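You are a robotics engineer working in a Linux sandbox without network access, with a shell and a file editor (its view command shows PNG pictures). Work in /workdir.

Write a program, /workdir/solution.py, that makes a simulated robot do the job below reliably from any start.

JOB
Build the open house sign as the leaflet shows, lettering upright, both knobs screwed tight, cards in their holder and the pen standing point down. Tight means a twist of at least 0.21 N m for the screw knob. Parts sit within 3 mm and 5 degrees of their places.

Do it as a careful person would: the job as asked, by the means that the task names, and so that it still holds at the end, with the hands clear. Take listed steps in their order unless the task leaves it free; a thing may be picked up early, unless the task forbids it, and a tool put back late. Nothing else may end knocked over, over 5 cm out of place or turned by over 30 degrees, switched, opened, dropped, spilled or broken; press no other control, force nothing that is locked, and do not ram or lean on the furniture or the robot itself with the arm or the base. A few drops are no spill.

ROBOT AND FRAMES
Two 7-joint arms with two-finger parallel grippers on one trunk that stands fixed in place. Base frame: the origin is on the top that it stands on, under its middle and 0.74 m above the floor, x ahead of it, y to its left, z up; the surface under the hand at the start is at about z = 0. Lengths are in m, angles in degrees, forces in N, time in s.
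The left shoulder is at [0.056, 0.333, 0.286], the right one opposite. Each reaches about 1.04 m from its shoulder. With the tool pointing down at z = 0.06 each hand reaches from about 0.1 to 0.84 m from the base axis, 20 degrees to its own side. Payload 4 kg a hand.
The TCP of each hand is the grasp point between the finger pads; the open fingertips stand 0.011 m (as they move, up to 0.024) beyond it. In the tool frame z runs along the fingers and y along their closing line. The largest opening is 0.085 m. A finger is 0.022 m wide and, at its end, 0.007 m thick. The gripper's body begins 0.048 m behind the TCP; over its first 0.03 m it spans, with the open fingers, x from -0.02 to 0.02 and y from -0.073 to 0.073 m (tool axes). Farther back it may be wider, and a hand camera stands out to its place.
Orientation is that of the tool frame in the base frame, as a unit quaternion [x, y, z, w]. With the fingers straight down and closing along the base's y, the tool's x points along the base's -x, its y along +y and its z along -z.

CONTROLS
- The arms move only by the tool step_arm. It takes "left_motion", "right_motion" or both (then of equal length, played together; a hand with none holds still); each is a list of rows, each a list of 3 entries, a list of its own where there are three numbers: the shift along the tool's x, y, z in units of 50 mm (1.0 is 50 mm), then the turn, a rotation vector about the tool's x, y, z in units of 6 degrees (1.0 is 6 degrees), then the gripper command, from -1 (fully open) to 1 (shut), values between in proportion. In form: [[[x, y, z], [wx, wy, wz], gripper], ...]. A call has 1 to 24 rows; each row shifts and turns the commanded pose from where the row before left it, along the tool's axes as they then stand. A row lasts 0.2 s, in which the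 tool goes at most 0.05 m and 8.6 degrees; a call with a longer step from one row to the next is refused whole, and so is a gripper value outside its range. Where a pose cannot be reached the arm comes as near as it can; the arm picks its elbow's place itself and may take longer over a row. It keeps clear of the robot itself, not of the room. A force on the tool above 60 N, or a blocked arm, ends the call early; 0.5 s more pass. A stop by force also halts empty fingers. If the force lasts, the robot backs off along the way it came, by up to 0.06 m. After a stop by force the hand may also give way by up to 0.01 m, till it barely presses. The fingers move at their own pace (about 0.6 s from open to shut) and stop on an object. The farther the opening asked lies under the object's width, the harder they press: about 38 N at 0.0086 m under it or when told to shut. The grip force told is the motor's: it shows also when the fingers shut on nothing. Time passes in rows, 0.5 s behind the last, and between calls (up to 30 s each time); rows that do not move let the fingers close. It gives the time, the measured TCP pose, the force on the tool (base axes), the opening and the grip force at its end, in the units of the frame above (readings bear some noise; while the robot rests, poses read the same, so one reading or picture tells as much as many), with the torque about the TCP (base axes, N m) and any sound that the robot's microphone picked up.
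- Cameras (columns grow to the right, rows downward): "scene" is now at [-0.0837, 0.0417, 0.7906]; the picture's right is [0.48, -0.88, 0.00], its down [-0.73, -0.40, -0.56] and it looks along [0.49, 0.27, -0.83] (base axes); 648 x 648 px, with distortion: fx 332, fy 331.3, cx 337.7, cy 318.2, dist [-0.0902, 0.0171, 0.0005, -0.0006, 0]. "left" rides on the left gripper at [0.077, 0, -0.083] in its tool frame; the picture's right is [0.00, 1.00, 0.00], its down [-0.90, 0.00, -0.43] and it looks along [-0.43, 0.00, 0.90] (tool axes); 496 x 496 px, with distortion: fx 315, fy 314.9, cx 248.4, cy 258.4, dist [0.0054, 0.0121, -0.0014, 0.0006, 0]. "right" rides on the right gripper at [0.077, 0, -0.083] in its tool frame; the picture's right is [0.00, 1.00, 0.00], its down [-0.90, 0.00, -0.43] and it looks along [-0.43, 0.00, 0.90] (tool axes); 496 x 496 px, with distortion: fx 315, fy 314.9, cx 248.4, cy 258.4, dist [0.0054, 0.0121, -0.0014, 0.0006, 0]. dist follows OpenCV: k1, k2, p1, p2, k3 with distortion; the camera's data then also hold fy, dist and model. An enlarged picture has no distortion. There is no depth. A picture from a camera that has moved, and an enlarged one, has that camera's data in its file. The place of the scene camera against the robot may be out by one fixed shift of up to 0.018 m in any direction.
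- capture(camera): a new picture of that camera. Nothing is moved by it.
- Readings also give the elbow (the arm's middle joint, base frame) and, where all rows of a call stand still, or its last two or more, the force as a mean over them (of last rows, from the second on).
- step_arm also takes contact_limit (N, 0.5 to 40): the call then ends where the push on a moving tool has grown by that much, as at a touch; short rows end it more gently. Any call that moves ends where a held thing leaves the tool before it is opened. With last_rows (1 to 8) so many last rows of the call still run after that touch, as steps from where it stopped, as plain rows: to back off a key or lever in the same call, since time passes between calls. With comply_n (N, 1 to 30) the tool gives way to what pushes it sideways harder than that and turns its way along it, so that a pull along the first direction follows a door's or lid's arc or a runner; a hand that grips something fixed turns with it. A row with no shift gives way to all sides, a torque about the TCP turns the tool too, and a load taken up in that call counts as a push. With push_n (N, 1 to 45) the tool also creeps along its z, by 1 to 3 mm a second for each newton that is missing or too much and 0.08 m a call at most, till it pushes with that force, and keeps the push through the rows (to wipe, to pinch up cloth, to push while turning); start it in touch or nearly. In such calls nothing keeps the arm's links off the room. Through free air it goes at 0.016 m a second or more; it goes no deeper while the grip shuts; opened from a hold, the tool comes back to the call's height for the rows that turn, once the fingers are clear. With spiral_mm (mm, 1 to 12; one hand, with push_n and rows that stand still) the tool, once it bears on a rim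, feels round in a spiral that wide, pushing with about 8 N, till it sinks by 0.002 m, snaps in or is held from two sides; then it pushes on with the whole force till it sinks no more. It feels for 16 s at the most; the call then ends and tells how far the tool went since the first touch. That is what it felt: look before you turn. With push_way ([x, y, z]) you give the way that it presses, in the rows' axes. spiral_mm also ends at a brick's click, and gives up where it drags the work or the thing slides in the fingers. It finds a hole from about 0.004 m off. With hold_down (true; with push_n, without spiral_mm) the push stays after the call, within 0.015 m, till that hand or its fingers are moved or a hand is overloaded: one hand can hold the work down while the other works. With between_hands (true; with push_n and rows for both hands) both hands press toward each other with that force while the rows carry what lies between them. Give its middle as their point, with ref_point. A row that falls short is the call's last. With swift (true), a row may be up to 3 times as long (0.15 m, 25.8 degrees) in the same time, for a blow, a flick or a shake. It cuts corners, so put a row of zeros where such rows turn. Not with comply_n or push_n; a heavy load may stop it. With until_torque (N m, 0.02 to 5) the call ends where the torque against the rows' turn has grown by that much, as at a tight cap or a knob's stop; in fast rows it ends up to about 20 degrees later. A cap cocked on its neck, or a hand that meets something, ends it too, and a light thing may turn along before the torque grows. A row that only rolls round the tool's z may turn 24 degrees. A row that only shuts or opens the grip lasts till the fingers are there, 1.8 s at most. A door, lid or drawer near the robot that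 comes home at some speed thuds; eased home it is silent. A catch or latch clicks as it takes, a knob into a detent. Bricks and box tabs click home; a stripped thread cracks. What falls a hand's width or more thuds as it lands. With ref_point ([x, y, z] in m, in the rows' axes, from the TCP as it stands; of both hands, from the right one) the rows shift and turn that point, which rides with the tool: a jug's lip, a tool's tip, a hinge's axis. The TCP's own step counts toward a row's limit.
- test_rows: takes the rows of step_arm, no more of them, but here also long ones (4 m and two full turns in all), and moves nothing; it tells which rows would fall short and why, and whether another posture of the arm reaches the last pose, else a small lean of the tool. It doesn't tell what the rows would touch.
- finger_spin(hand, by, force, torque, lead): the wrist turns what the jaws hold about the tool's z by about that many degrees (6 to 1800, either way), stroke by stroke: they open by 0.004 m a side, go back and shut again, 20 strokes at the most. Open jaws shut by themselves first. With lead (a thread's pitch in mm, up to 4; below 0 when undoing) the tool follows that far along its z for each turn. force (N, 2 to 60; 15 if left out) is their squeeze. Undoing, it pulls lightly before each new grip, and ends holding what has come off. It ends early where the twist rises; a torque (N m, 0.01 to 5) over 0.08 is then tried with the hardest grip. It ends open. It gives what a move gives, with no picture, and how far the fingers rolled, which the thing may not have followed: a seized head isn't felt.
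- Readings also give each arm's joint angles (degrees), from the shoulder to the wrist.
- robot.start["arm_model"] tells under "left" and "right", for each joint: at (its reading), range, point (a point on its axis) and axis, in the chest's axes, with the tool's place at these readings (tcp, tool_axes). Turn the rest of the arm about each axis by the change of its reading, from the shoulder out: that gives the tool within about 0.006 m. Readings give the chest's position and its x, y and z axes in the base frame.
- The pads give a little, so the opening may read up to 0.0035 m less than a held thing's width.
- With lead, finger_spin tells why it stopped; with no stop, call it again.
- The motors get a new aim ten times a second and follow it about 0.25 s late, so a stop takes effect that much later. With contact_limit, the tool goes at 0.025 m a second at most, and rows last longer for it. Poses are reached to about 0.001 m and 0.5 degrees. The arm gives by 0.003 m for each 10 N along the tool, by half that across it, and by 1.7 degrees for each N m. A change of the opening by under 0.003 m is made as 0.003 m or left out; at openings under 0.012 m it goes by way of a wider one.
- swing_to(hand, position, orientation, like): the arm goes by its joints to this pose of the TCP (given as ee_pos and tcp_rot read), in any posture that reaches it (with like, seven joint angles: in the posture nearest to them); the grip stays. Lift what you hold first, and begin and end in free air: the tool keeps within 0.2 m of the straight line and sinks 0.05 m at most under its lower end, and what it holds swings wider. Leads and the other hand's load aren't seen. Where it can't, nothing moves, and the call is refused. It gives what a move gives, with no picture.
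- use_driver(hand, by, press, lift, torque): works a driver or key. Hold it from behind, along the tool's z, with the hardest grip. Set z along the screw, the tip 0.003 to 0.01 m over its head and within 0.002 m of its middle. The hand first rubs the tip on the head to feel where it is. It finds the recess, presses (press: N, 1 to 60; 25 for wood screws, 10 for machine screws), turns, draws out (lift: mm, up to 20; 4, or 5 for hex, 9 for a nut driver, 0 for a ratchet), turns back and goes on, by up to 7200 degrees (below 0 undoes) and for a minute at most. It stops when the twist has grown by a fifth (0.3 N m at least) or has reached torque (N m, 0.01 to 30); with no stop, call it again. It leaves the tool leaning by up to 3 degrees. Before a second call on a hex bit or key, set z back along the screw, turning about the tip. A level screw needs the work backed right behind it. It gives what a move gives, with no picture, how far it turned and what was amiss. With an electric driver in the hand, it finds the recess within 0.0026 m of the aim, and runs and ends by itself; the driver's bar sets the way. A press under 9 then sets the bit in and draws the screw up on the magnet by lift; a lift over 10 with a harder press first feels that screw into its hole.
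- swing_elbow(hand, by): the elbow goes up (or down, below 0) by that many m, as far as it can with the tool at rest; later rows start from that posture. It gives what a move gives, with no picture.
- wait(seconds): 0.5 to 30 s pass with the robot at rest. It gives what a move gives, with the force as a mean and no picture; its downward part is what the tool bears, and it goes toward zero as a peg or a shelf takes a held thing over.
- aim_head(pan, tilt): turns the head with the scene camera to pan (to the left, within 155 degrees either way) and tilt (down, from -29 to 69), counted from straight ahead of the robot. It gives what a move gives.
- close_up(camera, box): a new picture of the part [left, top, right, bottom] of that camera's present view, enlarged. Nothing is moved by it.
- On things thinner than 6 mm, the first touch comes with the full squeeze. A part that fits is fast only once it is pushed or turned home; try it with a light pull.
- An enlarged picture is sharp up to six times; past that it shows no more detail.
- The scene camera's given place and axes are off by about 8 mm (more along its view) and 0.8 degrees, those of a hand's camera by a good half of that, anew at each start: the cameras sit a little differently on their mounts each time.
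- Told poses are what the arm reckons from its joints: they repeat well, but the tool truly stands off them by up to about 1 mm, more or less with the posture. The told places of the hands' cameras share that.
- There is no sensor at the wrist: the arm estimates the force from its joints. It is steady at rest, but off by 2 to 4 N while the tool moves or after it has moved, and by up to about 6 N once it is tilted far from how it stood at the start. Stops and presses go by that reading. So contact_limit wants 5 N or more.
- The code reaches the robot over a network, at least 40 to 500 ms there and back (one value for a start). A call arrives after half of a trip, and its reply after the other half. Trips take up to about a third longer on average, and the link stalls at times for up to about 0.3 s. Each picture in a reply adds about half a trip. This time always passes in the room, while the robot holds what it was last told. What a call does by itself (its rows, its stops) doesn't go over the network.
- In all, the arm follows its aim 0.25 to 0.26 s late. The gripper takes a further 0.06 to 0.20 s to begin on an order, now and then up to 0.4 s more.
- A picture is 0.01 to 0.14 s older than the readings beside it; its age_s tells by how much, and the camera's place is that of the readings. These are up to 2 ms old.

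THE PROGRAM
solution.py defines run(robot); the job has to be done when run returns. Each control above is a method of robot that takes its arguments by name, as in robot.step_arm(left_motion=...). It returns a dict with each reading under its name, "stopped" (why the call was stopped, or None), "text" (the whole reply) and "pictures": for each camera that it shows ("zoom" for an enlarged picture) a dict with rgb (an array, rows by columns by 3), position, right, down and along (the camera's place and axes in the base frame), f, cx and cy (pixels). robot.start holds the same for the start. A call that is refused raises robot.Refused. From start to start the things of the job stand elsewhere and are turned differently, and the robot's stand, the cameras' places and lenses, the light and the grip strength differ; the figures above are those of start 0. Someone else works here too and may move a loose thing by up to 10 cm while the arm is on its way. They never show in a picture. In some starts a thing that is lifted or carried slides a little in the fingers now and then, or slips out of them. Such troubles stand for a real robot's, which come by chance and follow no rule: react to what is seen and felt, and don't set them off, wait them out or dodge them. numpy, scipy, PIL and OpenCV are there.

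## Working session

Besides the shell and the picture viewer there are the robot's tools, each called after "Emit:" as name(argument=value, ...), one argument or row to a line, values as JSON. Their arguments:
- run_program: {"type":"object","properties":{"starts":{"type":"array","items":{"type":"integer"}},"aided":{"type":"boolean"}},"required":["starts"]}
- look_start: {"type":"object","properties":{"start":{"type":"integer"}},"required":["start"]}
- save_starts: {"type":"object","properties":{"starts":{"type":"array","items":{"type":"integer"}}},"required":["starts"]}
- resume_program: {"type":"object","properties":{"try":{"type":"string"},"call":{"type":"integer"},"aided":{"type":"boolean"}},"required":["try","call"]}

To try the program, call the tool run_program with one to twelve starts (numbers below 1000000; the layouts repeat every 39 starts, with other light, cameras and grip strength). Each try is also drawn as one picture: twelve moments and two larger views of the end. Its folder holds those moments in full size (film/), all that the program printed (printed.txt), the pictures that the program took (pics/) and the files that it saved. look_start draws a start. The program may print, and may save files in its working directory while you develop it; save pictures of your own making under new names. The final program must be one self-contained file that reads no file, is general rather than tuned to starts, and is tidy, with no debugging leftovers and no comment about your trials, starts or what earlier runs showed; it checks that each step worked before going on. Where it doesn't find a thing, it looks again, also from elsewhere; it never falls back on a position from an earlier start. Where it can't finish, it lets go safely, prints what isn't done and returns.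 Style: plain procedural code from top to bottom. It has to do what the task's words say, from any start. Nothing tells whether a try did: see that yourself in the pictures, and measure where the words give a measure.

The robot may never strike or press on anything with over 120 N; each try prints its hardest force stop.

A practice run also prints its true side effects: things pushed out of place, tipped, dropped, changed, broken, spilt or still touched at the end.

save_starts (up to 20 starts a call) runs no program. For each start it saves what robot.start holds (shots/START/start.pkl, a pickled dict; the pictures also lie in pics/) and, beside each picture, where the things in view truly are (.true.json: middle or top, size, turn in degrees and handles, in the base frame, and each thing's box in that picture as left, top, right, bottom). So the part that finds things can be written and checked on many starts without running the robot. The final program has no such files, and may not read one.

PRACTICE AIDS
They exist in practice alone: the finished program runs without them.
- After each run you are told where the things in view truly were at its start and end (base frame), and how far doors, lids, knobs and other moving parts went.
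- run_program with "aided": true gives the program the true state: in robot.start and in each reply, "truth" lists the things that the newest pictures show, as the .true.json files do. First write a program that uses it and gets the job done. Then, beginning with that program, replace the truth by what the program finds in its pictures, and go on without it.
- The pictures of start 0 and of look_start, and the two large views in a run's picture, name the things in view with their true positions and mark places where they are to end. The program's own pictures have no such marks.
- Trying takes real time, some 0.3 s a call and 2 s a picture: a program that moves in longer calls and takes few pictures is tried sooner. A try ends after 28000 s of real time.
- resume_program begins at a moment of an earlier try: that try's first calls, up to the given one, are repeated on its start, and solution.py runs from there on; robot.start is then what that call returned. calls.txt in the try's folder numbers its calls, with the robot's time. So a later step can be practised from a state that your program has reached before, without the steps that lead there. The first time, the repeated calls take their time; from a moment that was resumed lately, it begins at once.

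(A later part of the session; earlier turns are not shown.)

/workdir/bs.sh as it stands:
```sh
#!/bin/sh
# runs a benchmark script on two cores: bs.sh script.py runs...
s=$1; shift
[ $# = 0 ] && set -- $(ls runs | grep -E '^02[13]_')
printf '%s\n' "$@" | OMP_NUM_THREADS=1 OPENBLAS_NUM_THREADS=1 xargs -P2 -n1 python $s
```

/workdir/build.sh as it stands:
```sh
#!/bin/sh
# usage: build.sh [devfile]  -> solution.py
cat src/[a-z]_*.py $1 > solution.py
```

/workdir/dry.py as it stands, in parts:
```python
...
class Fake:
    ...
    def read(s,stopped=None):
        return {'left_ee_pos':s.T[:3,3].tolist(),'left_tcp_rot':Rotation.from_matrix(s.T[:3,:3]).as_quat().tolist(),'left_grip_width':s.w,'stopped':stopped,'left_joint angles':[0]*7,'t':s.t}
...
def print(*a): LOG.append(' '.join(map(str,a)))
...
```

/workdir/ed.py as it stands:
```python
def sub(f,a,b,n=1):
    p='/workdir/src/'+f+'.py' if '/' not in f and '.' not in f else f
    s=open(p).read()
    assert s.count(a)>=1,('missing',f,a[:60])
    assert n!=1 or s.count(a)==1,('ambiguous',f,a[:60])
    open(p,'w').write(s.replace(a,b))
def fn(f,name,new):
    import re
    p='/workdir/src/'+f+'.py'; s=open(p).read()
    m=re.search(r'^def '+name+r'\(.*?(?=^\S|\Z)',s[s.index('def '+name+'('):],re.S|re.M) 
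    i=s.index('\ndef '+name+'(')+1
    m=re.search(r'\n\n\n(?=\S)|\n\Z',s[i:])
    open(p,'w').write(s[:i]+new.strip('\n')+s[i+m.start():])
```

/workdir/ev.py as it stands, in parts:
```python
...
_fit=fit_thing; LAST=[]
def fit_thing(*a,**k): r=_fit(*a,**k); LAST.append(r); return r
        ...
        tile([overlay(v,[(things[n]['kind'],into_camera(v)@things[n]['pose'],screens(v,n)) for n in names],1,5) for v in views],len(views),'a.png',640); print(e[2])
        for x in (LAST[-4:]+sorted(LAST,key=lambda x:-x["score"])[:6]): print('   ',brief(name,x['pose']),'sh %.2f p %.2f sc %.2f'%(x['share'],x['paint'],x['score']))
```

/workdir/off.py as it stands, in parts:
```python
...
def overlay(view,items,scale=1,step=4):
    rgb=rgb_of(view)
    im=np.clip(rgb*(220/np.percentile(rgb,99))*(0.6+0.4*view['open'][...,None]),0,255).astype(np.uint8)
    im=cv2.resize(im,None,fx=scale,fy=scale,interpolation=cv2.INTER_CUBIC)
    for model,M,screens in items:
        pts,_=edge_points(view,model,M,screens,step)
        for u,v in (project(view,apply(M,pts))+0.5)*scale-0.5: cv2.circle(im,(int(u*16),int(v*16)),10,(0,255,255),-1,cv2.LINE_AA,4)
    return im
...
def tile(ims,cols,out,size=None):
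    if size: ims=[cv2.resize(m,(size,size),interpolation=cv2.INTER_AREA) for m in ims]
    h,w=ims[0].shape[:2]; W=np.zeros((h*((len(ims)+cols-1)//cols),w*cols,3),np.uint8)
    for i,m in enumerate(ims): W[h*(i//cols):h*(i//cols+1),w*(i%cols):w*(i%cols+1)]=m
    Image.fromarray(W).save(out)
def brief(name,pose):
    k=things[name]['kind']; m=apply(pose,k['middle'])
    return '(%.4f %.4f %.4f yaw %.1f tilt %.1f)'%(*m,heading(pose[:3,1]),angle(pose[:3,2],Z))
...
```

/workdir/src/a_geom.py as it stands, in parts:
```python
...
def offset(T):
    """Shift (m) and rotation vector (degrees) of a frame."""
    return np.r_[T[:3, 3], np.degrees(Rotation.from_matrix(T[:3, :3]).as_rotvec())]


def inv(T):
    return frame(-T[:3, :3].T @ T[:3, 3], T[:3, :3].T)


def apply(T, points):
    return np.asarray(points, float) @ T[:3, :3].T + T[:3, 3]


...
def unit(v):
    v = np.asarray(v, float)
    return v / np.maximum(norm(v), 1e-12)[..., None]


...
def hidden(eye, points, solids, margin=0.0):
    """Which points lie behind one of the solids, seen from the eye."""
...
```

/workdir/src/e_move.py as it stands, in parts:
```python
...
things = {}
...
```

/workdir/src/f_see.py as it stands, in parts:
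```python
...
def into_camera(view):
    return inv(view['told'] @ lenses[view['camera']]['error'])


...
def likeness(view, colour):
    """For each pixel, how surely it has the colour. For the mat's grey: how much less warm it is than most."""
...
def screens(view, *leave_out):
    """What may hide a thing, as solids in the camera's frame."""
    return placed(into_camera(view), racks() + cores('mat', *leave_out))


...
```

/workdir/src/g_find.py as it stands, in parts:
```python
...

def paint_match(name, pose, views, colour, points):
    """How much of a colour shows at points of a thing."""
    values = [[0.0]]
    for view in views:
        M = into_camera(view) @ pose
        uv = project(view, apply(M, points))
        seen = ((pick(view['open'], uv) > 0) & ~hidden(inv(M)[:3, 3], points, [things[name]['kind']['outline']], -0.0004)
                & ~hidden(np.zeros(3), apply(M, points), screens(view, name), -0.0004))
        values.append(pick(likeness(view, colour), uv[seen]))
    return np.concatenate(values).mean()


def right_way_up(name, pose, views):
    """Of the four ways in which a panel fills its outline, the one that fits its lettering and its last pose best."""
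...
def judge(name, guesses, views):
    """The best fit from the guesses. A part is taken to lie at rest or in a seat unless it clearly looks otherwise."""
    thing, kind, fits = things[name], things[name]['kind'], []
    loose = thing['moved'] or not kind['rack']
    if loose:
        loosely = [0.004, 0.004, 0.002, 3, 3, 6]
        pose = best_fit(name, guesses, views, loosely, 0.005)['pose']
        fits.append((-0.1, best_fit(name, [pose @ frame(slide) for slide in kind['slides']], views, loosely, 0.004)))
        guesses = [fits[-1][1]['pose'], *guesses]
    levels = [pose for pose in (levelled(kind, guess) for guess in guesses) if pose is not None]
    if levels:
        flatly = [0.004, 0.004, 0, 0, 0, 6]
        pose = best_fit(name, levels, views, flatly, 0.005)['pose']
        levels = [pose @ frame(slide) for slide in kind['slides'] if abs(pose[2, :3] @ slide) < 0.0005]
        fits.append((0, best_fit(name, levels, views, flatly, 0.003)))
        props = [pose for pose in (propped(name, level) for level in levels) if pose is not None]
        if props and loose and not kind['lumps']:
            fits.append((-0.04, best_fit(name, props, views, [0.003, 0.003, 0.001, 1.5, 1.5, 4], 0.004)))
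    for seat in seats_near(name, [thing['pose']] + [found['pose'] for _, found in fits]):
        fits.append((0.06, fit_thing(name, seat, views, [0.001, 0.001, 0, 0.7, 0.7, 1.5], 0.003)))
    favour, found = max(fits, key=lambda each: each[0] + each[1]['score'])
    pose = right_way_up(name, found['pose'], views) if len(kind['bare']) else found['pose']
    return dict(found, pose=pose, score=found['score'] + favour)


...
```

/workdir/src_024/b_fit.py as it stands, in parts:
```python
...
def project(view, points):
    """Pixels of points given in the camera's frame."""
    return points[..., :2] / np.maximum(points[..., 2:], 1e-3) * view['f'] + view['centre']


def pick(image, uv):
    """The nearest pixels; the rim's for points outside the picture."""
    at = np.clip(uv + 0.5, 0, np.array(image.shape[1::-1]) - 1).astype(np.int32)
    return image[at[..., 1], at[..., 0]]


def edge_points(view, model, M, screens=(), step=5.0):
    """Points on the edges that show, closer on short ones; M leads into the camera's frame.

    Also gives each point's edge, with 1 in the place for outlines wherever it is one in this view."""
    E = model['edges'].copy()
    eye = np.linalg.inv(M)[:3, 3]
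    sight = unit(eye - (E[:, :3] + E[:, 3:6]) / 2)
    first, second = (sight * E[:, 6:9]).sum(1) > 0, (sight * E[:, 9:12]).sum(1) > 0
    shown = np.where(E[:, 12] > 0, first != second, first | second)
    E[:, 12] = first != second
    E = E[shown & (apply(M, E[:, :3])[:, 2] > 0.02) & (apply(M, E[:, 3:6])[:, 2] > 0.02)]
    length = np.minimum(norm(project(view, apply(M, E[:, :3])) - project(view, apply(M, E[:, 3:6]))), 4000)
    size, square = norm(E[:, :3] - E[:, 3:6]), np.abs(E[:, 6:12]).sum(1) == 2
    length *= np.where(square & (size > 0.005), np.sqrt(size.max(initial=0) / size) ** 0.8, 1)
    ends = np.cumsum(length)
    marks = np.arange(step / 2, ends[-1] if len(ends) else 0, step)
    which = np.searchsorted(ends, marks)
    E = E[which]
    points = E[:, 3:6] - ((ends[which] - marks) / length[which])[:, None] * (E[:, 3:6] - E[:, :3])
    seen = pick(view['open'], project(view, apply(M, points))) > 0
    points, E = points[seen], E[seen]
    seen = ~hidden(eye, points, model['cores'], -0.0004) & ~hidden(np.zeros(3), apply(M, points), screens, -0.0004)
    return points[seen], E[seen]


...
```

```bash
cd /workdir && python - <<'E'
from ed import *
sub('g_find',"fits.append((0.06, fit_thing(name, seat, views, [0.001, 0.001, 0, 0.7, 0.7, 1.5], 0.003)))","fits.append((0.08, fit_thing(name, seat, views, [0.001, 0.001, 0.0005, 0.7, 0.7, 1.5], 0.003)))")
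E
for r in 024_start59 024_start67 024_start66 024_start0; do for n in green holder; do python ev.py $r $n | grep -i "insp" | cut -c1-150; done; done; ./build.sh dev.py
```

```text
024_59 INSP 210 green strip ok  sh 0.83 p 0.86 n 328 e0   3.7 err [ 0.1 -0.2  0. ] tilt   0.0 yaw   -0.1   2.6s
024_59 insp 244 green strip ok  sh 0.84 p 0.92 n 366 e0   1.2 err [0.4 7.2 0. ] tilt   0.0 yaw    0.1  BAD 3.2s
024_59 INSP  41 holder      ok  sh 0.85 p 0.64 n1084 e0   0.9 err [-0.3 -0.1  0. ] tilt   0.0 yaw   -0.4   10.8s
024_67 INSP 221 green strip ok  sh 0.70 p 0.80 n 335 e0   3.0 err [-0.4  0.2  0. ] tilt   0.0 yaw    0.1   2.5s
024_67 INSP 241 green strip ok  sh 0.89 p 0.77 n 323 e0   5.3 err [ 0.2 -0.4  0.9] tilt   0.0 yaw    0.4   8.6s
024_67 INSP 276 green strip ok  sh 0.82 p 0.81 n 677 e0  25.8 err [-0.6 -0.4 -0.2] tilt   0.3 yaw   -0.1   9.7s
024_67 INSP 285 green strip ok  sh 0.84 p 0.84 n 637 e0   3.9 err [-0.7 -0.4 -0. ] tilt   0.1 yaw   -0.1   13.4s
024_67 INSP  43 holder      ok  sh 0.77 p 0.46 n 982 e0   3.8 err [-0.2  0.2  0. ] tilt   0.0 yaw    0.4   10.0s
024_67 insp 719 holder      ok  sh 0.69 p 0.50 n 674 e0   0.9 err [-0.4  0.4 -0.2] tilt   0.1 yaw    0.4   7.9s
024_66 INSP 356 green strip ok  sh 0.83 p 0.83 n 329 e0   0.6 err [ 0.3 -0.1  0. ] tilt   0.0 yaw   -0.1   2.6s
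024_66 insp 390 green strip ok  sh 0.83 p 0.92 n 351 e0   0.7 err [-0.4 -3.7  0. ] tilt   0.0 yaw    0.1  BAD 3.2s
024_66 INSP  44 holder      ok  sh 0.78 p 0.45 n 889 e0   6.5 err [-0.9  0.7  0. ] tilt   0.0 yaw   -0.2   6.3s
024_66 INSP 588 holder      ok  sh 0.64 p 0.74 n 874 e0  34.3 err [-3.   1.1 -4.8] tilt   5.9 yaw    0.5  BAD 6.4s
024_66 INSP 602 holder      ok  sh 0.82 p 0.83 n 752 e0   5.8 err [-1.3 -0.   0. ] tilt   0.0 yaw    0.3   7.3s
024_66 INSP 618 holder      ok  sh 0.86 p 0.77 n 987 e0  48.7 err [-1.4 -0.1  0. ] tilt   0.0 yaw    0.3   9.6s
024_66 INSP 631 holder      ok  sh 0.89 p 0.78 n1098 e0   1.4 err [-1.  -0.1  0. ] tilt   0.0 yaw    0.3   6.8s
024_0 INSP 207 green strip ok  sh 0.76 p 0.84 n 336 e0   2.1 err [ 0.2 -1.   0. ] tilt   0.0 yaw   -0.0   2.5s
024_0 insp 242 green strip ok  sh 0.72 p 0.92 n 448 e0   0.8 err [-0.4 -0.5 -0. ] tilt   0.4 yaw    0.0   3.2s
024_0 INSP  42 holder      ok  sh 0.79 p 0.47 n 992 e0   8.2 err [-0.6 -0.9  0.4] tilt   0.7 yaw   -0.0   7.9s
024_0 INSP 428 holder      ok  sh 0.78 p 0.53 n 603 e0   6.0 err [-0.7 -0.8  0. ] tilt   0.3 yaw    0.2   7.3s
024_0 INSP 433 holder      ok  sh 0.78 p 0.43 n1037 e0   6.0 err [-0.8 -0.9  0.5] tilt   0.6 yaw    0.1   7.8s
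024_0 INSP 442 holder      ok  sh 0.77 p 0.55 n 607 e0   6.4 err [-0.8 -0.7  0.1] tilt   0.3 yaw    0.1   7.4s
024_0 insp 463 holder      NO  sh 0.45 p 0.50 n 543 e0   8.6 err [-2.8 -1.8 -7.5] tilt  -1.4 yaw   -1.5  BAD 5.6s
024_0 INSP 470 holder      ok  sh 0.72 p 0.38 n 846 e0   8.6 err [-0.4 -0.9 -0.3] tilt   0.5 yaw   -0.0   8.1s
024_0 INSP 481 holder      ok  sh 0.75 p 0.45 n 849 e0   6.5 err [-0.4 -0.8 -0.5] tilt   0.5 yaw   -0.0   9.5s
024_0 INSP 499 holder      ok  sh 0.67 p 0.36 n 812 e0   4.6 err [-0.6  2.9 -0. ] tilt   0.1 yaw    0.1  BAD 10.0s
024_0 INSP 511 holder      ok  sh 0.72 p 0.54 n 484 e0   3.7 err [ 0.3 -0.9 -0.9] tilt   0.2 yaw   -0.1   6.7s
024_0 INSP 518 holder      ok  sh 0.74 p 0.40 n 818 e0   3.7 err [-0.5 -0.7 -0.5] tilt   0.3 yaw    0.0   9.2s
024_0 INSP 529 holder      ok  sh 0.69 p 0.46 n 488 e0   1.9 err [ 0.1 -0.8 -0.8] tilt   0.3 yaw    0.1   6.8s
024_0 insp 566 holder      ok  sh 0.81 p 0.37 n 460 e0   7.2 err [-1.  -0.7  0. ] tilt   0.0 yaw    0.8   6.6s
024_0 INSP 587 holder      ok  sh 0.78 p 0.60 n 872 e0   1.2 err [-1.2 -0.7  0. ] tilt   0.0 yaw    2.1   6.1s
024_0 insp 611 holder      ok  sh 0.65 p 0.63 n 648 e0   0.6 err [-0.7  0.   0. ] tilt   0.0 yaw  -19.1   6.1s
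024_0 insp 642 holder      ok  sh 0.69 p 0.40 n 637 e0   0.4 err [-0.1 -0.7 -0.1] tilt   0.6 yaw   -0.1   6.8s
```

```bash
cd /workdir && python ev.py 024_start59 green 244 | cut -c1-200; python ev.py 024_start66 green 390 | cut -c1-200;
```

```text
024_59 insp 244 green strip ok  sh 0.84 p 0.92 n 366 e0   1.2 err [0.4 7.2 0. ] tilt   0.0 yaw    0.1  BAD 3.0s
{'name': 'green sign strip', 'centre': [0.329, 0.441, 0.049], 'size': [0.186, 0.006, 0.03], 'yaw': -90.0, 'tilt': 0, 'foot_top_z': [0.034, 0.064]}
    (0.3288 0.4157 0.1434 yaw 89.7 tilt 47.1) sh 0.26 p 0.18 sc 0.30
    (0.3288 0.4104 0.1472 yaw 89.6 tilt 48.4) sh 0.25 p 0.15 sc 0.29
    (0.3288 0.4065 0.1492 yaw 89.7 tilt 48.9) sh 0.25 p 0.17 sc 0.29
    (0.3295 0.4395 0.0489 yaw 90.2 tilt 0.7) sh 0.75 p 0.81 sc 0.96
    (0.3295 0.4360 0.0483 yaw 90.1 tilt 0.3) sh 0.91 p 0.89 sc 1.13
    (0.3295 0.4400 0.0483 yaw 90.1 tilt 0.3) sh 0.91 p 0.87 sc 1.13
    (0.3295 0.4277 0.0483 yaw 90.1 tilt 0.3) sh 0.90 p 0.89 sc 1.12
    (0.3295 0.4326 0.0483 yaw 90.1 tilt 0.3) sh 0.89 p 0.88 sc 1.11
    (0.3294 0.4482 0.0490 yaw 90.1 tilt 0.0) sh 0.84 p 0.92 sc 1.08
    (0.3294 0.4360 0.0490 yaw 90.1 tilt 0.0) sh 0.84 p 0.92 sc 1.08
024_66 insp 390 green strip ok  sh 0.83 p 0.92 n 351 e0   0.7 err [-0.4 -3.7  0. ] tilt   0.0 yaw    0.1  BAD 2.9s
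{'name': 'green sign strip', 'centre': [0.279, 0.389, 0.049], 'size': [0.186, 0.006, 0.03], 'yaw': -90.0, 'tilt': 0, 'foot_top_z': [0.034, 0.064]}
    (0.2778 0.3646 0.1453 yaw 90.0 tilt 47.7) sh 0.19 p 0.27 sc 0.26
    (0.2778 0.3604 0.1472 yaw 90.0 tilt 48.4) sh 0.19 p 0.28 sc 0.27
    (0.2780 0.3563 0.1492 yaw 89.8 tilt 49.0) sh 0.20 p 0.28 sc 0.27
    (0.2787 0.3896 0.0490 yaw 90.0 tilt 0.6) sh 0.71 p 0.83 sc 0.93
    (0.2786 0.3853 0.0490 yaw 90.1 tilt 0.0) sh 0.83 p 0.92 sc 1.07
    (0.2786 0.3853 0.0490 yaw 90.1 tilt 0.0) sh 0.83 p 0.92 sc 1.07
    (0.2785 0.3964 0.0490 yaw 90.1 tilt 0.0) sh 0.83 p 0.93 sc 1.07
    (0.2786 0.3933 0.0490 yaw 90.1 tilt 0.0) sh 0.83 p 0.91 sc 1.07
    (0.2786 0.3889 0.0490 yaw 90.1 tilt 0.0) sh 0.83 p 0.89 sc 1.06
    (0.2786 0.3893 0.0490 yaw 90.1 tilt 0.0) sh 0.83 p 0.89 sc 1.06
```

```bash
cd /workdir && cat > t2.py <<'E'
import sys; sys.argv=['x','024_start66','green','390']
exec(open('/workdir/ev.py').read())
seat=things[name]['goals'][0]['pose']; print(seat)
ims=[]
for sg in ([0.001,0.001,0.0005,0.7,0.7,1.5],[0.001,0.001,0.0005,0,0.7,1.5],[0.001,0.001,0.0005,0.7,0,1.5],[0.001,0.001,0,0,0,1.5],[0.004,0.004,0,0,0,6]):
    x=_fit(name,seat,views,sg,0.003); print(sg,brief(name,x['pose']),x['share'],x['points'],x['paint'],offset(inv(seat)@x['pose']))
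x=_fit(name,seat,views,[0.001,0.001,0.0005,0.7,0.7,1.5],0.003)
tile([overlay(v,[(things[name]['kind'],into_camera(v)@x['pose'],screens(v,name))],2,5) for v in views],len(views),'a.png',900)
E
python t2.py | tail -9
```

```text
    (0.2778 0.3604 0.1472 yaw 90.0 tilt 48.4) sh 0.19 p 0.28 sc 0.27
    (0.2780 0.3563 0.1492 yaw 89.8 tilt 49.0) sh 0.20 p 0.28 sc 0.27
    (0.2787 0.3896 0.0490 yaw 90.0 tilt 0.6) sh 0.71 p 0.83 sc 0.93
    (0.2786 0.3853 0.0490 yaw 90.1 tilt 0.0) sh 0.83 p 0.92 sc 1.07
    (0.2786 0.3853 0.0490 yaw 90.1 tilt 0.0) sh 0.83 p 0.92 sc 1.07
    (0.2785 0.3964 0.0490 yaw 90.1 tilt 0.0) sh 0.83 p 0.93 sc 1.07
    (0.2786 0.3933 0.0490 yaw 90.1 tilt 0.0) sh 0.83 p 0.91 sc 1.07
    (0.2786 0.3889 0.0490 yaw 90.1 tilt 0.0) sh 0.83 p 0.89 sc 1.06
    (0.2786 0.3893 0.0490 yaw 90.1 tilt 0.0) sh 0.83 p 0.89 sc 1.06Traceback (most recent call last):
  File "/workdir/t2.py", line 3, in <module>
    seat=things[name]['goals'][0]['pose']; print(seat)
         ~~~~~~~~~~~~~~~~~~~~~^^^
IndexError: list index out of range
```

View /workdir/a.png

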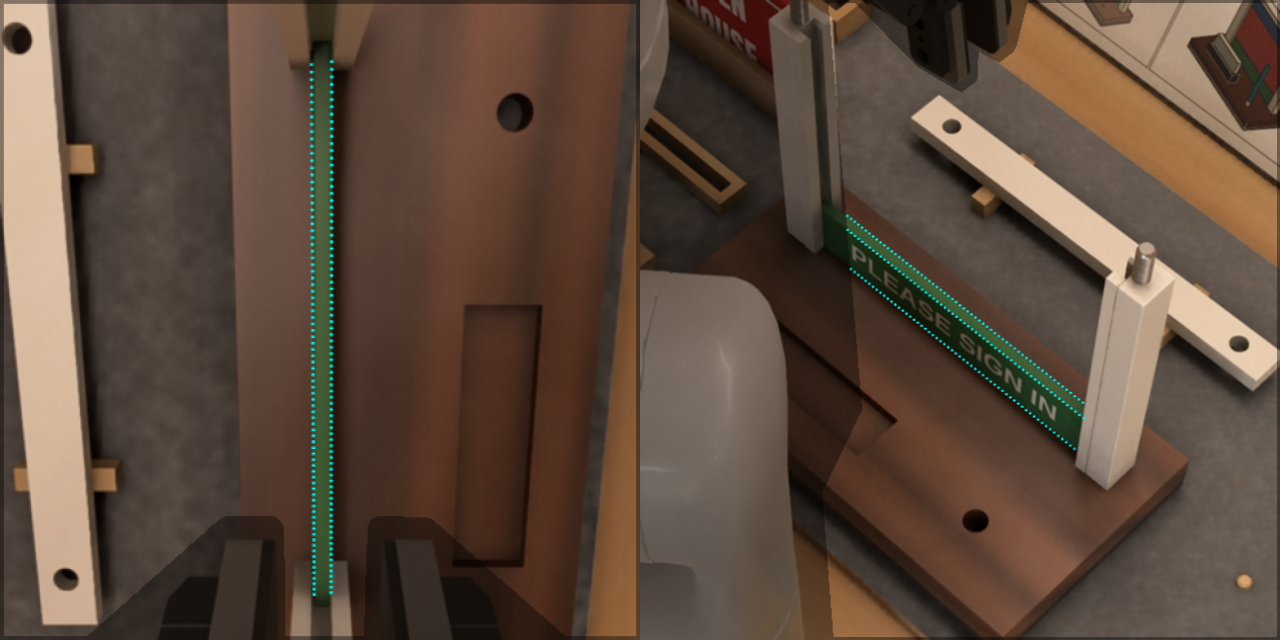

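```bash
cd /workdir && echo "        break" >> ev.py && python t2.py | tail -9
```

```text
[[ 1.     0.002  0.     0.28 ]
 [-0.002  1.     0.     0.39 ]
 [ 0.     0.     1.     0.034]
 [ 0.     0.     0.     1.   ]]
[0.001, 0.001, 0.0005, 0.7, 0.7, 1.5] (0.2787 0.3896 0.0490 yaw 90.0 tilt 0.6) 0.711588774457901 426.0 0.8313636773661391 [-0.001 -0.     0.    -0.031 -0.596  0.135]
[0.001, 0.001, 0.0005, 0, 0.7, 1.5] (0.2787 0.3896 0.0490 yaw 90.1 tilt 0.6) 0.711620682998251 426.0 0.8311650912239127 [-0.001 -0.     0.     0.001 -0.593  0.142]
[0.001, 0.001, 0.0005, 0.7, 0, 1.5] (0.2786 0.3896 0.0490 yaw 90.1 tilt 0.0) 0.8291042502825205 348.0 0.9023461319782116 [-0.001 -0.     0.    -0.04  -0.     0.179]
[0.001, 0.001, 0, 0, 0, 1.5] (0.2786 0.3896 0.0490 yaw 90.1 tilt 0.0) 0.8294181646338363 347.0 0.9023461319782116 [-0.001 -0.     0.     0.     0.     0.182]
[0.004, 0.004, 0, 0, 0, 6] (0.2786 0.3896 0.0490 yaw 90.1 tilt 0.0) 0.8321630932384166 347.0 0.9023461319782116 [-0.001 -0.     0.     0.     0.     0.19 ]
```

View /workdir/a.png

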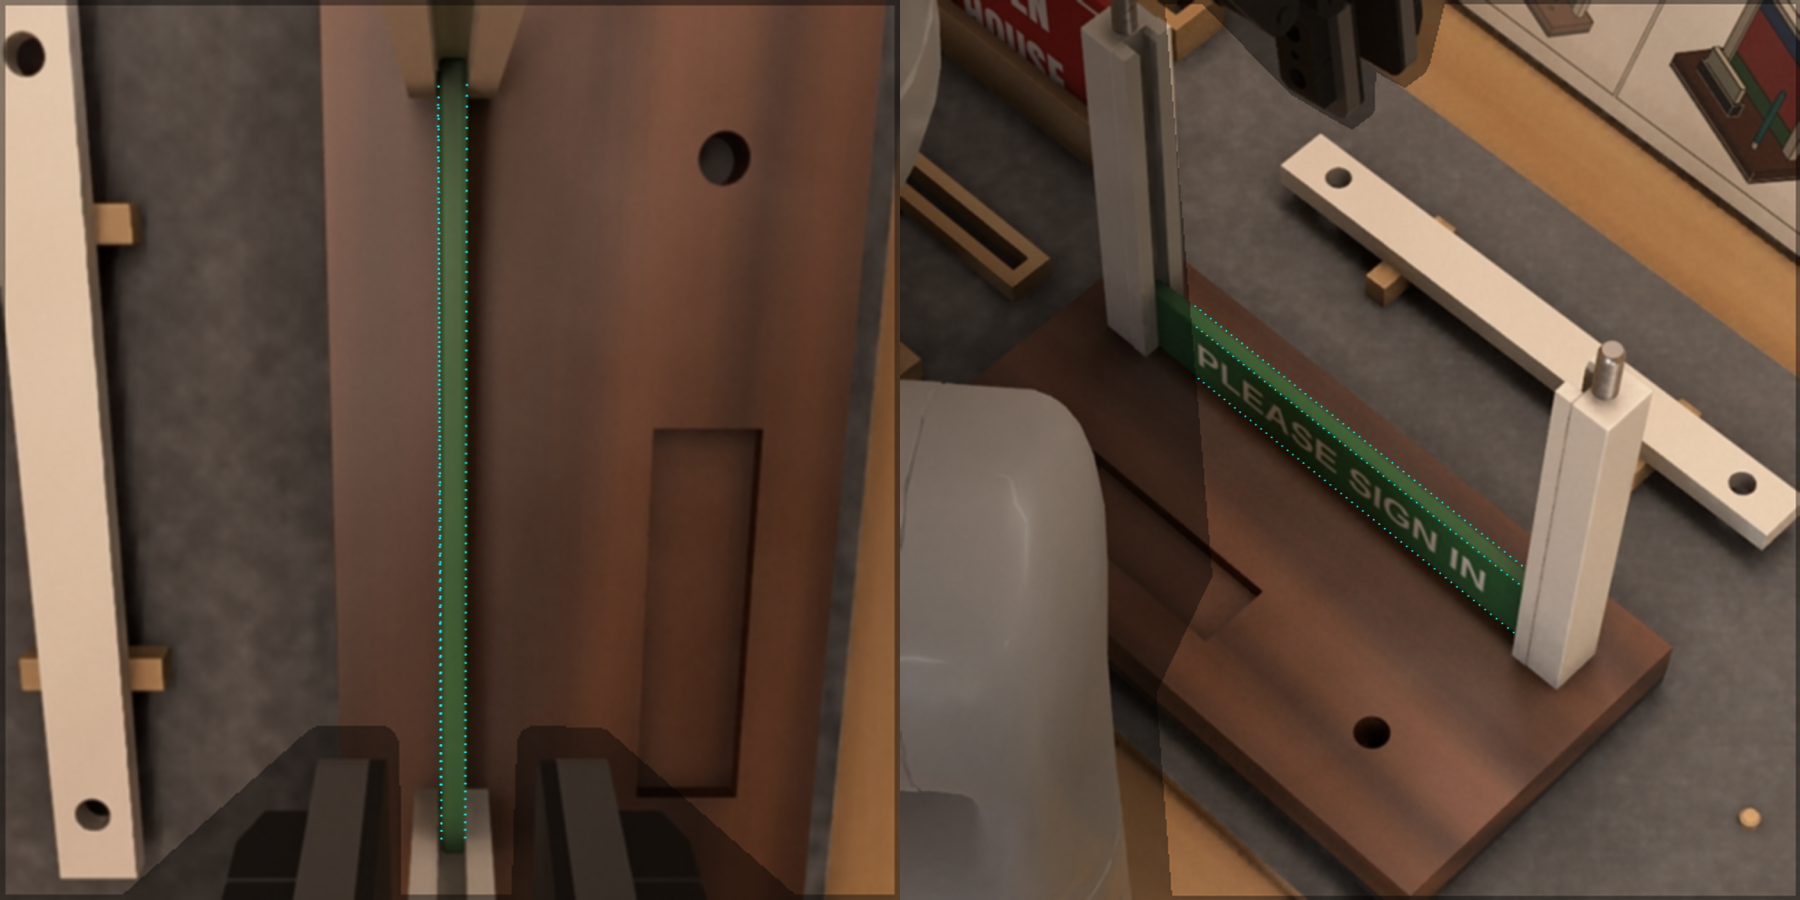

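```bash
cd /workdir && python - <<'E'
from ed import *
sub('b_fit',"""    first, second = (sight * E[:, 6:9]).sum(1) > 0, (sight * E[:, 9:12]).sum(1) > 0
    shown = np.where(E[:, 12] > 0, first != second, first | second)
    E[:, 12] = first != second
""","""    facing = np.array([(sight * E[:, 6:9]).sum(1), (sight * E[:, 9:12]).sum(1)])
    outline = facing.prod(0) < 0
    shown = outline | (E[:, 12] == 0) & (facing.min(0) > 0.05)
    E[:, 12] = outline
""")
fn('g_find','paint_match','''def paint_match(name, pose, views, colour, points):
    """How much of a colour shows at points on the faces of a thing's outline."""
    S, half = things[name]['kind']['outline']
    normals = np.trunc((points - S[:3, 3]) / half * 1.001)
    values = [[0.0]]
    for view in views:
        M = into_camera(view) @ pose
        uv = project(view, apply(M, points))
        seen = ((pick(view['open'], uv) > 0) & ((unit(inv(M)[:3, 3] - points) * normals).sum(1) > 0.12)
                & ~hidden(np.zeros(3), apply(M, points), screens(view, name), -0.0004))
        values.append(pick(likeness(view, colour), uv[seen]))
    return np.concatenate(values).mean()
''')
E
cat src/a_geom.py | sed -n 60,165p
```

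```text
def shifted(T, d):
    return frame(d) @ T


def about(point, T):
    """The turn T taken about a point."""
    return frame(point) @ T @ frame(-np.asarray(point))


# ---------------------------------------------------------------- edge models
# An edge is a row: two ends, the normals of its two faces, 1 if it shows only as an outline, and 1 if its faces
# have the thing's colour.

def box_edges(lo, hi):
    rows = []
    for k in range(3):
        i, j = (k + 1) % 3, (k + 2) % 3
        for si in (-1, 1):
            for sj in (-1, 1):
                a = np.array(lo, float)
                a[i], a[j] = (hi if si > 0 else lo)[i], (hi if sj > 0 else lo)[j]
                b = a.copy()
                b[k] = hi[k]
                rows.append(np.r_[a, b, si * np.eye(3)[i], sj * np.eye(3)[j], 0, 1])
    return np.array(rows)


def rim_edges(corners, z, up=Z):
    pts = np.c_[np.array(corners, float), np.full(len(corners), z)]
    return np.array([np.r_[a, b, up, up, 0, 0] for a, b in zip(pts, np.roll(pts, -1, 0))])


def rectangle(x, y, half_x, half_y):
    return [(x - half_x, y - half_y), (x + half_x, y - half_y), (x + half_x, y + half_y), (x - half_x, y + half_y)]


def circle(x, y, radius, sides=24):
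    a = np.arange(sides) * 2 * np.pi / sides
    return np.c_[x + radius * np.cos(a), y + radius * np.sin(a)]


def lathe_edges(profile, creases=(), sides=36):
    """Edges of a body turned about z from (radius, z) points that go from foot to top."""
    a = np.arange(sides + 1) * 2 * np.pi / sides
    ring = np.c_[np.cos(a), np.sin(a), 0 * a]
    between = unit(ring[1:] + ring[:-1])
    points = [r * ring + z * Z for r, z in profile]
    faces = [unit((z1 - z0) * between + (r0 - r1) * Z) for (r0, z0), (r1, z1) in zip(profile, profile[1:])]
    faces = [np.tile(-Z, (sides, 1))] + faces + [np.tile(Z, (sides, 1))]
    rows = []
    for k, p in enumerate(points):
        rows.append(np.c_[p[:-1], p[1:], faces[k], faces[k + 1], np.tile([k not in creases, 1], (sides, 1))])
        if k:
            rows.append(np.c_[points[k - 1][:-1], p[:-1], faces[k], np.roll(faces[k], 1, 0), np.ones((sides, 2))])
    return np.vstack(rows)


def unpainted(edges):
    return np.c_[edges[:, :13], np.zeros(len(edges))]


def solid(lo, hi, T=None):
    """A box as its middle's frame and its half sizes."""
    lo, hi = np.array(lo, float), np.array(hi, float)
    middle = frame((lo + hi) / 2)
    return (middle if T is None else T @ middle), (hi - lo) / 2


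def placed(T, solids):
    return [(T @ S, half) for S, half in solids]


def crossings(starts, ways, S, half):
    """Where lines enter and leave a solid, in lengths of their ways."""
    o, d = (starts - S[:3, 3]) @ S[:3, :3], ways @ S[:3, :3] + 1e-12
    t0, t1 = (-half - o) / d, (half - o) / d
    return np.minimum(t0, t1).max(1), np.maximum(t0, t1).min(1)


def hidden(eye, points, solids, margin=0.0):
    """Which points lie behind one of the solids, seen from the eye."""
    out = np.zeros(len(points), bool)
    for S, half in solids:
        near, far = crossings(eye, points - eye, S, half + margin)
        out |= (near < far) & (near < 1) & (near > 0)
    return out


def buried(points, solids):
    """Which points lie within one of the solids."""
    return np.any([(np.abs((points - S[:3, 3]) @ S[:3, :3]) < half).all(-1) for S, half in solids], 0)


def heights(spots, solids):
    """How high the solids, or else the table, reach over spots (x, y)."""
    z = np.zeros(len(spots))
    for S, half in solids:
        bottom, top = crossings(np.c_[spots, 0 * z], Z, S, half)
        z = np.maximum(z, top * (bottom < top))
    return z
```

```bash
cd /workdir && time ./bs.sh ev.py 024_start66 024_start41 024_start59 024_start72 > /tmp/ev24b.txt 2>&1; wc -l /tmp/ev24b.txt; grep -E "BAD|NO |Trace|Error|TROUBLE" /tmp/ev24b.txt | cut -c1-150; awk '{s[$4" "$5]+=$(NF>0?0:0)}END{}' /dev/null; python - <<'E'
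import re,collections
for f in ('/tmp/ev24.txt','/tmp/ev24b.txt'):
    d=collections.defaultdict(list)
    for l in open(f):
        m=re.match(r'024_(66|59) (\w+) +\d+ (.{11}) .*sh (\S+) p (\S+)',l)
        if m: d[m[3].split()[-1]].append((float(m[4]),float(m[5])))
    print({k:tuple(round(sum(x)/len(v),2) for x in zip(*v)) for k,v in d.items()})
E
```

```text
244 /tmp/ev24b.txt
024_41 INSP  34 cards       NO  sh 0.50 p 0.81 n 787 e0  18.7 err [-5.9  0.7 -1. ] tilt  26.6 yaw   89.8  BAD 6.0s
024_41 INSP  45 cards       NO  sh 0.50 p 0.81 n 780 e0  23.5 err [-5.6  0.6 -1.4] tilt  28.6 yaw   89.9  BAD 6.2s
024_41 INSP  63 cards       NO  sh 0.49 p 0.80 n 816 e0   4.1 err [-6.   0.4 -1.2] tilt  26.8 yaw   89.8  BAD 7.4s
024_66 INSP 190 second knob NO  sh 0.04 p 0.00 n 261 e0 168.5 err [163.8  13.    0.5] tilt  87.4 yaw   47.5  BAD 0.9s
024_41 INSP  82 cards       NO  sh 0.45 p 0.59 n 192 e0 536.9 err [ 82. 546.  26.] tilt  75.0 yaw  -76.6  BAD 5.5s
024_66 load 251 second knob ok  sh 0.60 p 0.93 n 184 e0   1.8 err [ 3.4  4.2 -2.3] tilt  -4.9 yaw    0.0  BAD 2.6s
024_66 load 385 green strip ok  sh 0.91 p 0.97 n 148 e0   0.2 err [ 0.2 -4.  -0.7] tilt   0.3 yaw    0.0  BAD 0.3s
024_41 insp 153 first knob  NO  sh 0.65 p 0.94 n 315 e0   1.0 err [ 1.4  0.9 -4. ] tilt 154.4 yaw   81.2  BAD 0.8s
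024_66 conf 600 holder      NO  sh 0.33 p 0.87 n 592 e0   5.8 err [-3.1  0.7 -4.8] tilt   5.9 yaw    0.4  BAD 0.0s
024_41 load 380 blue strip  ok  sh 0.85 p 0.96 n 282 e0   1.5 err [ 1.5  3.4 -0.2] tilt  -0.3 yaw    0.0  BAD 0.3s
024_41 conf 426 first knob  NO  sh 0.44 p 0.85 n 207 e0   7.4 err [ 1.1  0.2 -7.4] tilt   0.4 yaw    0.0  BAD 0.0s
024_72 load 130 second knob ok  sh 0.66 p 0.94 n 115 e0   1.5 err [ 0.6  0.5 -3.9] tilt   0.1 yaw    0.0  BAD 2.6s
024_59 load 239 green strip ok  sh 0.88 p 0.95 n 155 e0   0.8 err [ 0.4 -4.7  0.5] tilt   1.2 yaw    0.1  BAD 0.3s
024_59 conf 256 red panel   ok  sh 0.62 p 0.71 n 199 e0  34.8 err [  0.5 -34.8  -0. ] tilt   0.0 yaw   -0.1  BAD 0.0s
024_59 load 266 red panel   ok  sh 0.55 p 0.56 n 340 e0  34.7 err [  0.5 -12.7  -0.3] tilt   0.4 yaw   -0.2 corr [-0.3  0.1  0.   0.1] amiss 0.18 BAD 
024_59 load 273 red panel   ok  sh 0.54 p 0.60 n 343 e0  26.4 err [  0.  -13.9  -1.3] tilt  -0.2 yaw   -0.2  BAD 3.5s
024_59 load 277 red panel   ok  sh 0.57 p 0.62 n 359 e0  25.9 err [  1.2 -13.7  -1.8] tilt  -0.5 yaw   -0.2 corr [-0.1  0.  -0.   0. ] amiss 0.26 BAD 
024_59 load 283 red panel   ok  sh 0.45 p 0.66 n 354 e0  30.4 err [  0.7 -33.7 -11.5] tilt  -0.4 yaw   -0.5  BAD 3.4s
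024_72 load 234 green strip ok  sh 0.78 p 0.96 n 186 e0   1.4 err [-0.7 -4.8  1. ] tilt   1.3 yaw   -0.0  BAD 0.3s
024_59 load 287 red panel   ok  sh 0.46 p 0.62 n 385 e0  35.7 err [  0.1 -26.9  -8.6] tilt  -0.4 yaw   -0.4 corr [-0.3  0.  -0.   0. ] amiss 0.36 BAD 
024_59 load 295 red panel   ok  sh 0.69 p 0.64 n 114 e0  36.4 err [  0.3 -10.2  -3.8] tilt   1.2 yaw   -0.2  BAD 3.1s
024_72 INSP 244 red panel   NO  sh 0.40 p 0.39 n 351 e0  47.2 err [5.  8.3 0. ] tilt   0.0 yaw    0.1  BAD 2.7s
024_72 INSP 266 red panel   NO  sh 0.38 p 0.71 n 323 e0   2.3 err [ 2.1 -0.1  0. ] tilt   0.0 yaw    2.3   2.7s
024_72 load 315 red panel   ok  sh 0.88 p 0.96 n 202 e0   0.3 err [-0.4  8.1  0.2] tilt  -0.8 yaw    0.4  BAD 0.3s
024_72 load 353 blue strip  ok  sh 0.83 p 0.88 n 245 e0   3.2 err [-0.7 -1.6  1.3] tilt   0.9 yaw    0.2  BAD 0.3s
024_72 conf 495 cards       NO  sh 0.13 p 0.05 n 348 e0  96.8 err [-94.5  20.8   0. ] tilt   0.0 yaw  -89.9  BAD 0.0s
024_72 INSP 497 cards       ok  sh 0.58 p 0.77 n 128 e0  96.8 err [-41.2  -0.6  49.4] tilt   3.2 yaw   89.3  BAD 2.5s
024_72 INSP 502 cards       ok  sh 0.50 p 0.58 n 381 e0  96.8 err [-15.4 -21.7   0. ] tilt   0.0 yaw    0.6  BAD 6.4s
024_72 conf 512 cards       NO  sh 0.37 p 0.52 n 347 e0  26.6 err [-15.3 -22.3   0. ] tilt   0.0 yaw    0.4  BAD 0.0s
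{'cards': (0.81, 0.86), 'holder': (0.73, 0.75), 'knob': (0.86, 0.89), 'post': (0.83, 0.77), 'strip': (0.81, 0.87), 'panel': (0.71, 0.79), 'rail': (0.92, 0.91)}
{'cards': (0.82, 0.9), 'holder': (0.76, 0.78), 'knob': (0.87, 0.9), 'post': (0.83, 0.74), 'strip': (0.82, 0.88), 'panel': (0.71, 0.77), 'rail': (0.92, 0.91)}
real	3m44.756s
user	6m21.658s
sys	0m0.694s
```

```bash
cd /workdir && sed -i 's/(LAST\[-4:\]+sorted(LAST,key=lambda x:-x\["score"\])\[:6\])/sorted(LAST,key=lambda x:-x["score"])[:5]/' ev.py; python ev.py 024_start41 cards 34 | cut -c1-200; cp a.png a1.png; python ev.py 024_start72 red 244 | cut -c1-200; cp a.png a2.png;  python ev.py 024_start72 cards 502 | cut -c1-200; cp a.png a3.png; python -c "
from PIL import Image
ims=[Image.open('/workdir/a%d.png'%i) for i in (1,2,3)]
W=Image.new('RGB',(1920,1920))
for i,m in enumerate(ims): W.paste(m,(0,640*i))
W.resize((1500,1500)).save('/workdir/a.png')"; ./lg 024_start72 490 530
```

```text
024_41 INSP  34 cards       NO  sh 0.50 p 0.81 n 787 e0  18.7 err [-5.9  0.7 -1. ] tilt  26.6 yaw   89.8  BAD 6.6s
{'name': 'business card pack', 'centre': [0.531, 0.064, 0.007], 'size': [0.089, 0.014, 0.051], 'yaw': 81.0, 'tilt': 90, 'foot_top_z': [0.0, 0.014]}
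    (0.5251 0.0647 0.0060 yaw -99.1 tilt 116.6) sh 0.50 p 0.81 sc 0.74
    (0.5251 0.0647 0.0060 yaw -99.1 tilt 116.6) sh 0.50 p 0.81 sc 0.74
    (0.5253 0.0646 0.0057 yaw 80.9 tilt 62.2) sh 0.50 p 0.81 sc 0.73
    (0.5256 0.0673 0.0056 yaw -99.0 tilt 117.7) sh 0.43 p 0.82 sc 0.66
    (0.5313 0.0620 0.0184 yaw -93.3 tilt 154.1) sh 0.33 p 0.95 sc 0.66
024_72 INSP 244 red panel   NO  sh 0.40 p 0.39 n 351 e0  47.2 err [5.  8.3 0. ] tilt   0.0 yaw    0.1  BAD 2.6s
{'name': 'red sign panel', 'centre': [0.39, 0.695, 0.051], 'size': [0.186, 0.006, 0.086], 'yaw': -90.0, 'tilt': 0, 'foot_top_z': [0.008, 0.094]}
    (0.3950 0.7033 0.0510 yaw 90.1 tilt 0.0) sh 0.40 p 0.39 sc 0.50
    (0.3950 0.7033 0.0510 yaw 90.1 tilt 0.0) sh 0.40 p 0.39 sc 0.50
    (0.3950 0.7140 0.0510 yaw 90.1 tilt 0.0) sh 0.39 p 0.36 sc 0.48
    (0.3950 0.7140 0.0510 yaw 90.1 tilt 0.0) sh 0.39 p 0.36 sc 0.48
    (0.3950 0.7103 0.0510 yaw 90.1 tilt 0.0) sh 0.38 p 0.38 sc 0.48
024_72 INSP 502 cards       ok  sh 0.50 p 0.58 n 381 e0  96.8 err [-15.4 -21.7   0. ] tilt   0.0 yaw    0.6  BAD 6.7s
{'name': 'business card pack', 'centre': [0.449, 0.024, 0.007], 'size': [0.089, 0.014, 0.051], 'yaw': 8.0, 'tilt': 90, 'foot_top_z': [0.0, 0.014]}
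    (0.4334 0.0020 0.0067 yaw 98.7 tilt 91.1) sh 0.53 p 0.58 sc 0.68
    (0.4334 0.0021 0.0064 yaw 98.9 tilt 91.4) sh 0.53 p 0.58 sc 0.68
    (0.4334 0.0021 0.0064 yaw 98.8 tilt 91.1) sh 0.53 p 0.58 sc 0.68
    (0.4261 0.0231 0.0420 yaw 23.9 tilt 84.5) sh 0.40 p 0.85 sc 0.68
    (0.4335 0.0018 0.0097 yaw 97.9 tilt 88.4) sh 0.52 p 0.57 sc 0.67
495 1147.0 fit cards pic 495 n 1 sh 0.13 p 0.06 (0.3545 0.0448 0.0070 y-81.9 t90.0) err[-94.5 20.8 0. ] T[y8 t90] 
498 1148.4 fit cards pic 497 n 1 sh 0.45 p 0.79 (0.4128 0.0191 0.0445 y-81.6 t90.0) err[-36.2 -4.9 37.5] T[y8 t90] 
507 1163.4 fit cards pic 502 n 3 sh 0.50 p 0.65 (0.4336 0.0023 0.0070 y8.6 t90.0) err[-15.4 -21.7 0. ] T[y8 t90] 
507 1163.4 plan cards cost 26.3 tool (0.432 0.010 0.027 lean 30 cam -81) grasp [20. -8. 25.5] to [0.295, -0.006, 0.044] t90 0.0s
512 1175.0 fit cards pic 512 n 1 sh 0.37 p 0.45 (0.4337 0.0017 0.0070 y8.4 t90.0) err[-15.3 -22.3 0. ] T[y8 t90] 
515 1176.3 fit cards pic 514 n 3 sh 0.71 p 0.84 (0.4496 0.0232 0.0070 y-81.6 t90.0) err[ 0.6 -0.8 0. ] T[y8 t90] 
515 1176.3 plan cards cost 22.4 tool (0.450 0.023 0.025 lean 45 cam -172) grasp [-18. 0. 25.5] to [0.423, 0.268, 0.052] t90 0.0s
520 1188.1 fit cards pic 520 n 1 sh 0.67 p 0.97 (0.4494 0.0230 0.0070 y-81.7 t90.0) err[ 0.4 -1. 0. ] T[y8 t90] 
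520 1188.1 plan cards cost 17.9 tool (0.449 0.023 0.025 lean 45 cam -172) grasp [-18. 0. 25.5] to [0.423, 0.268, 0.052] t90 0.0s
524 1194.0 grip 0.000 -> 0.0512 22.6
```

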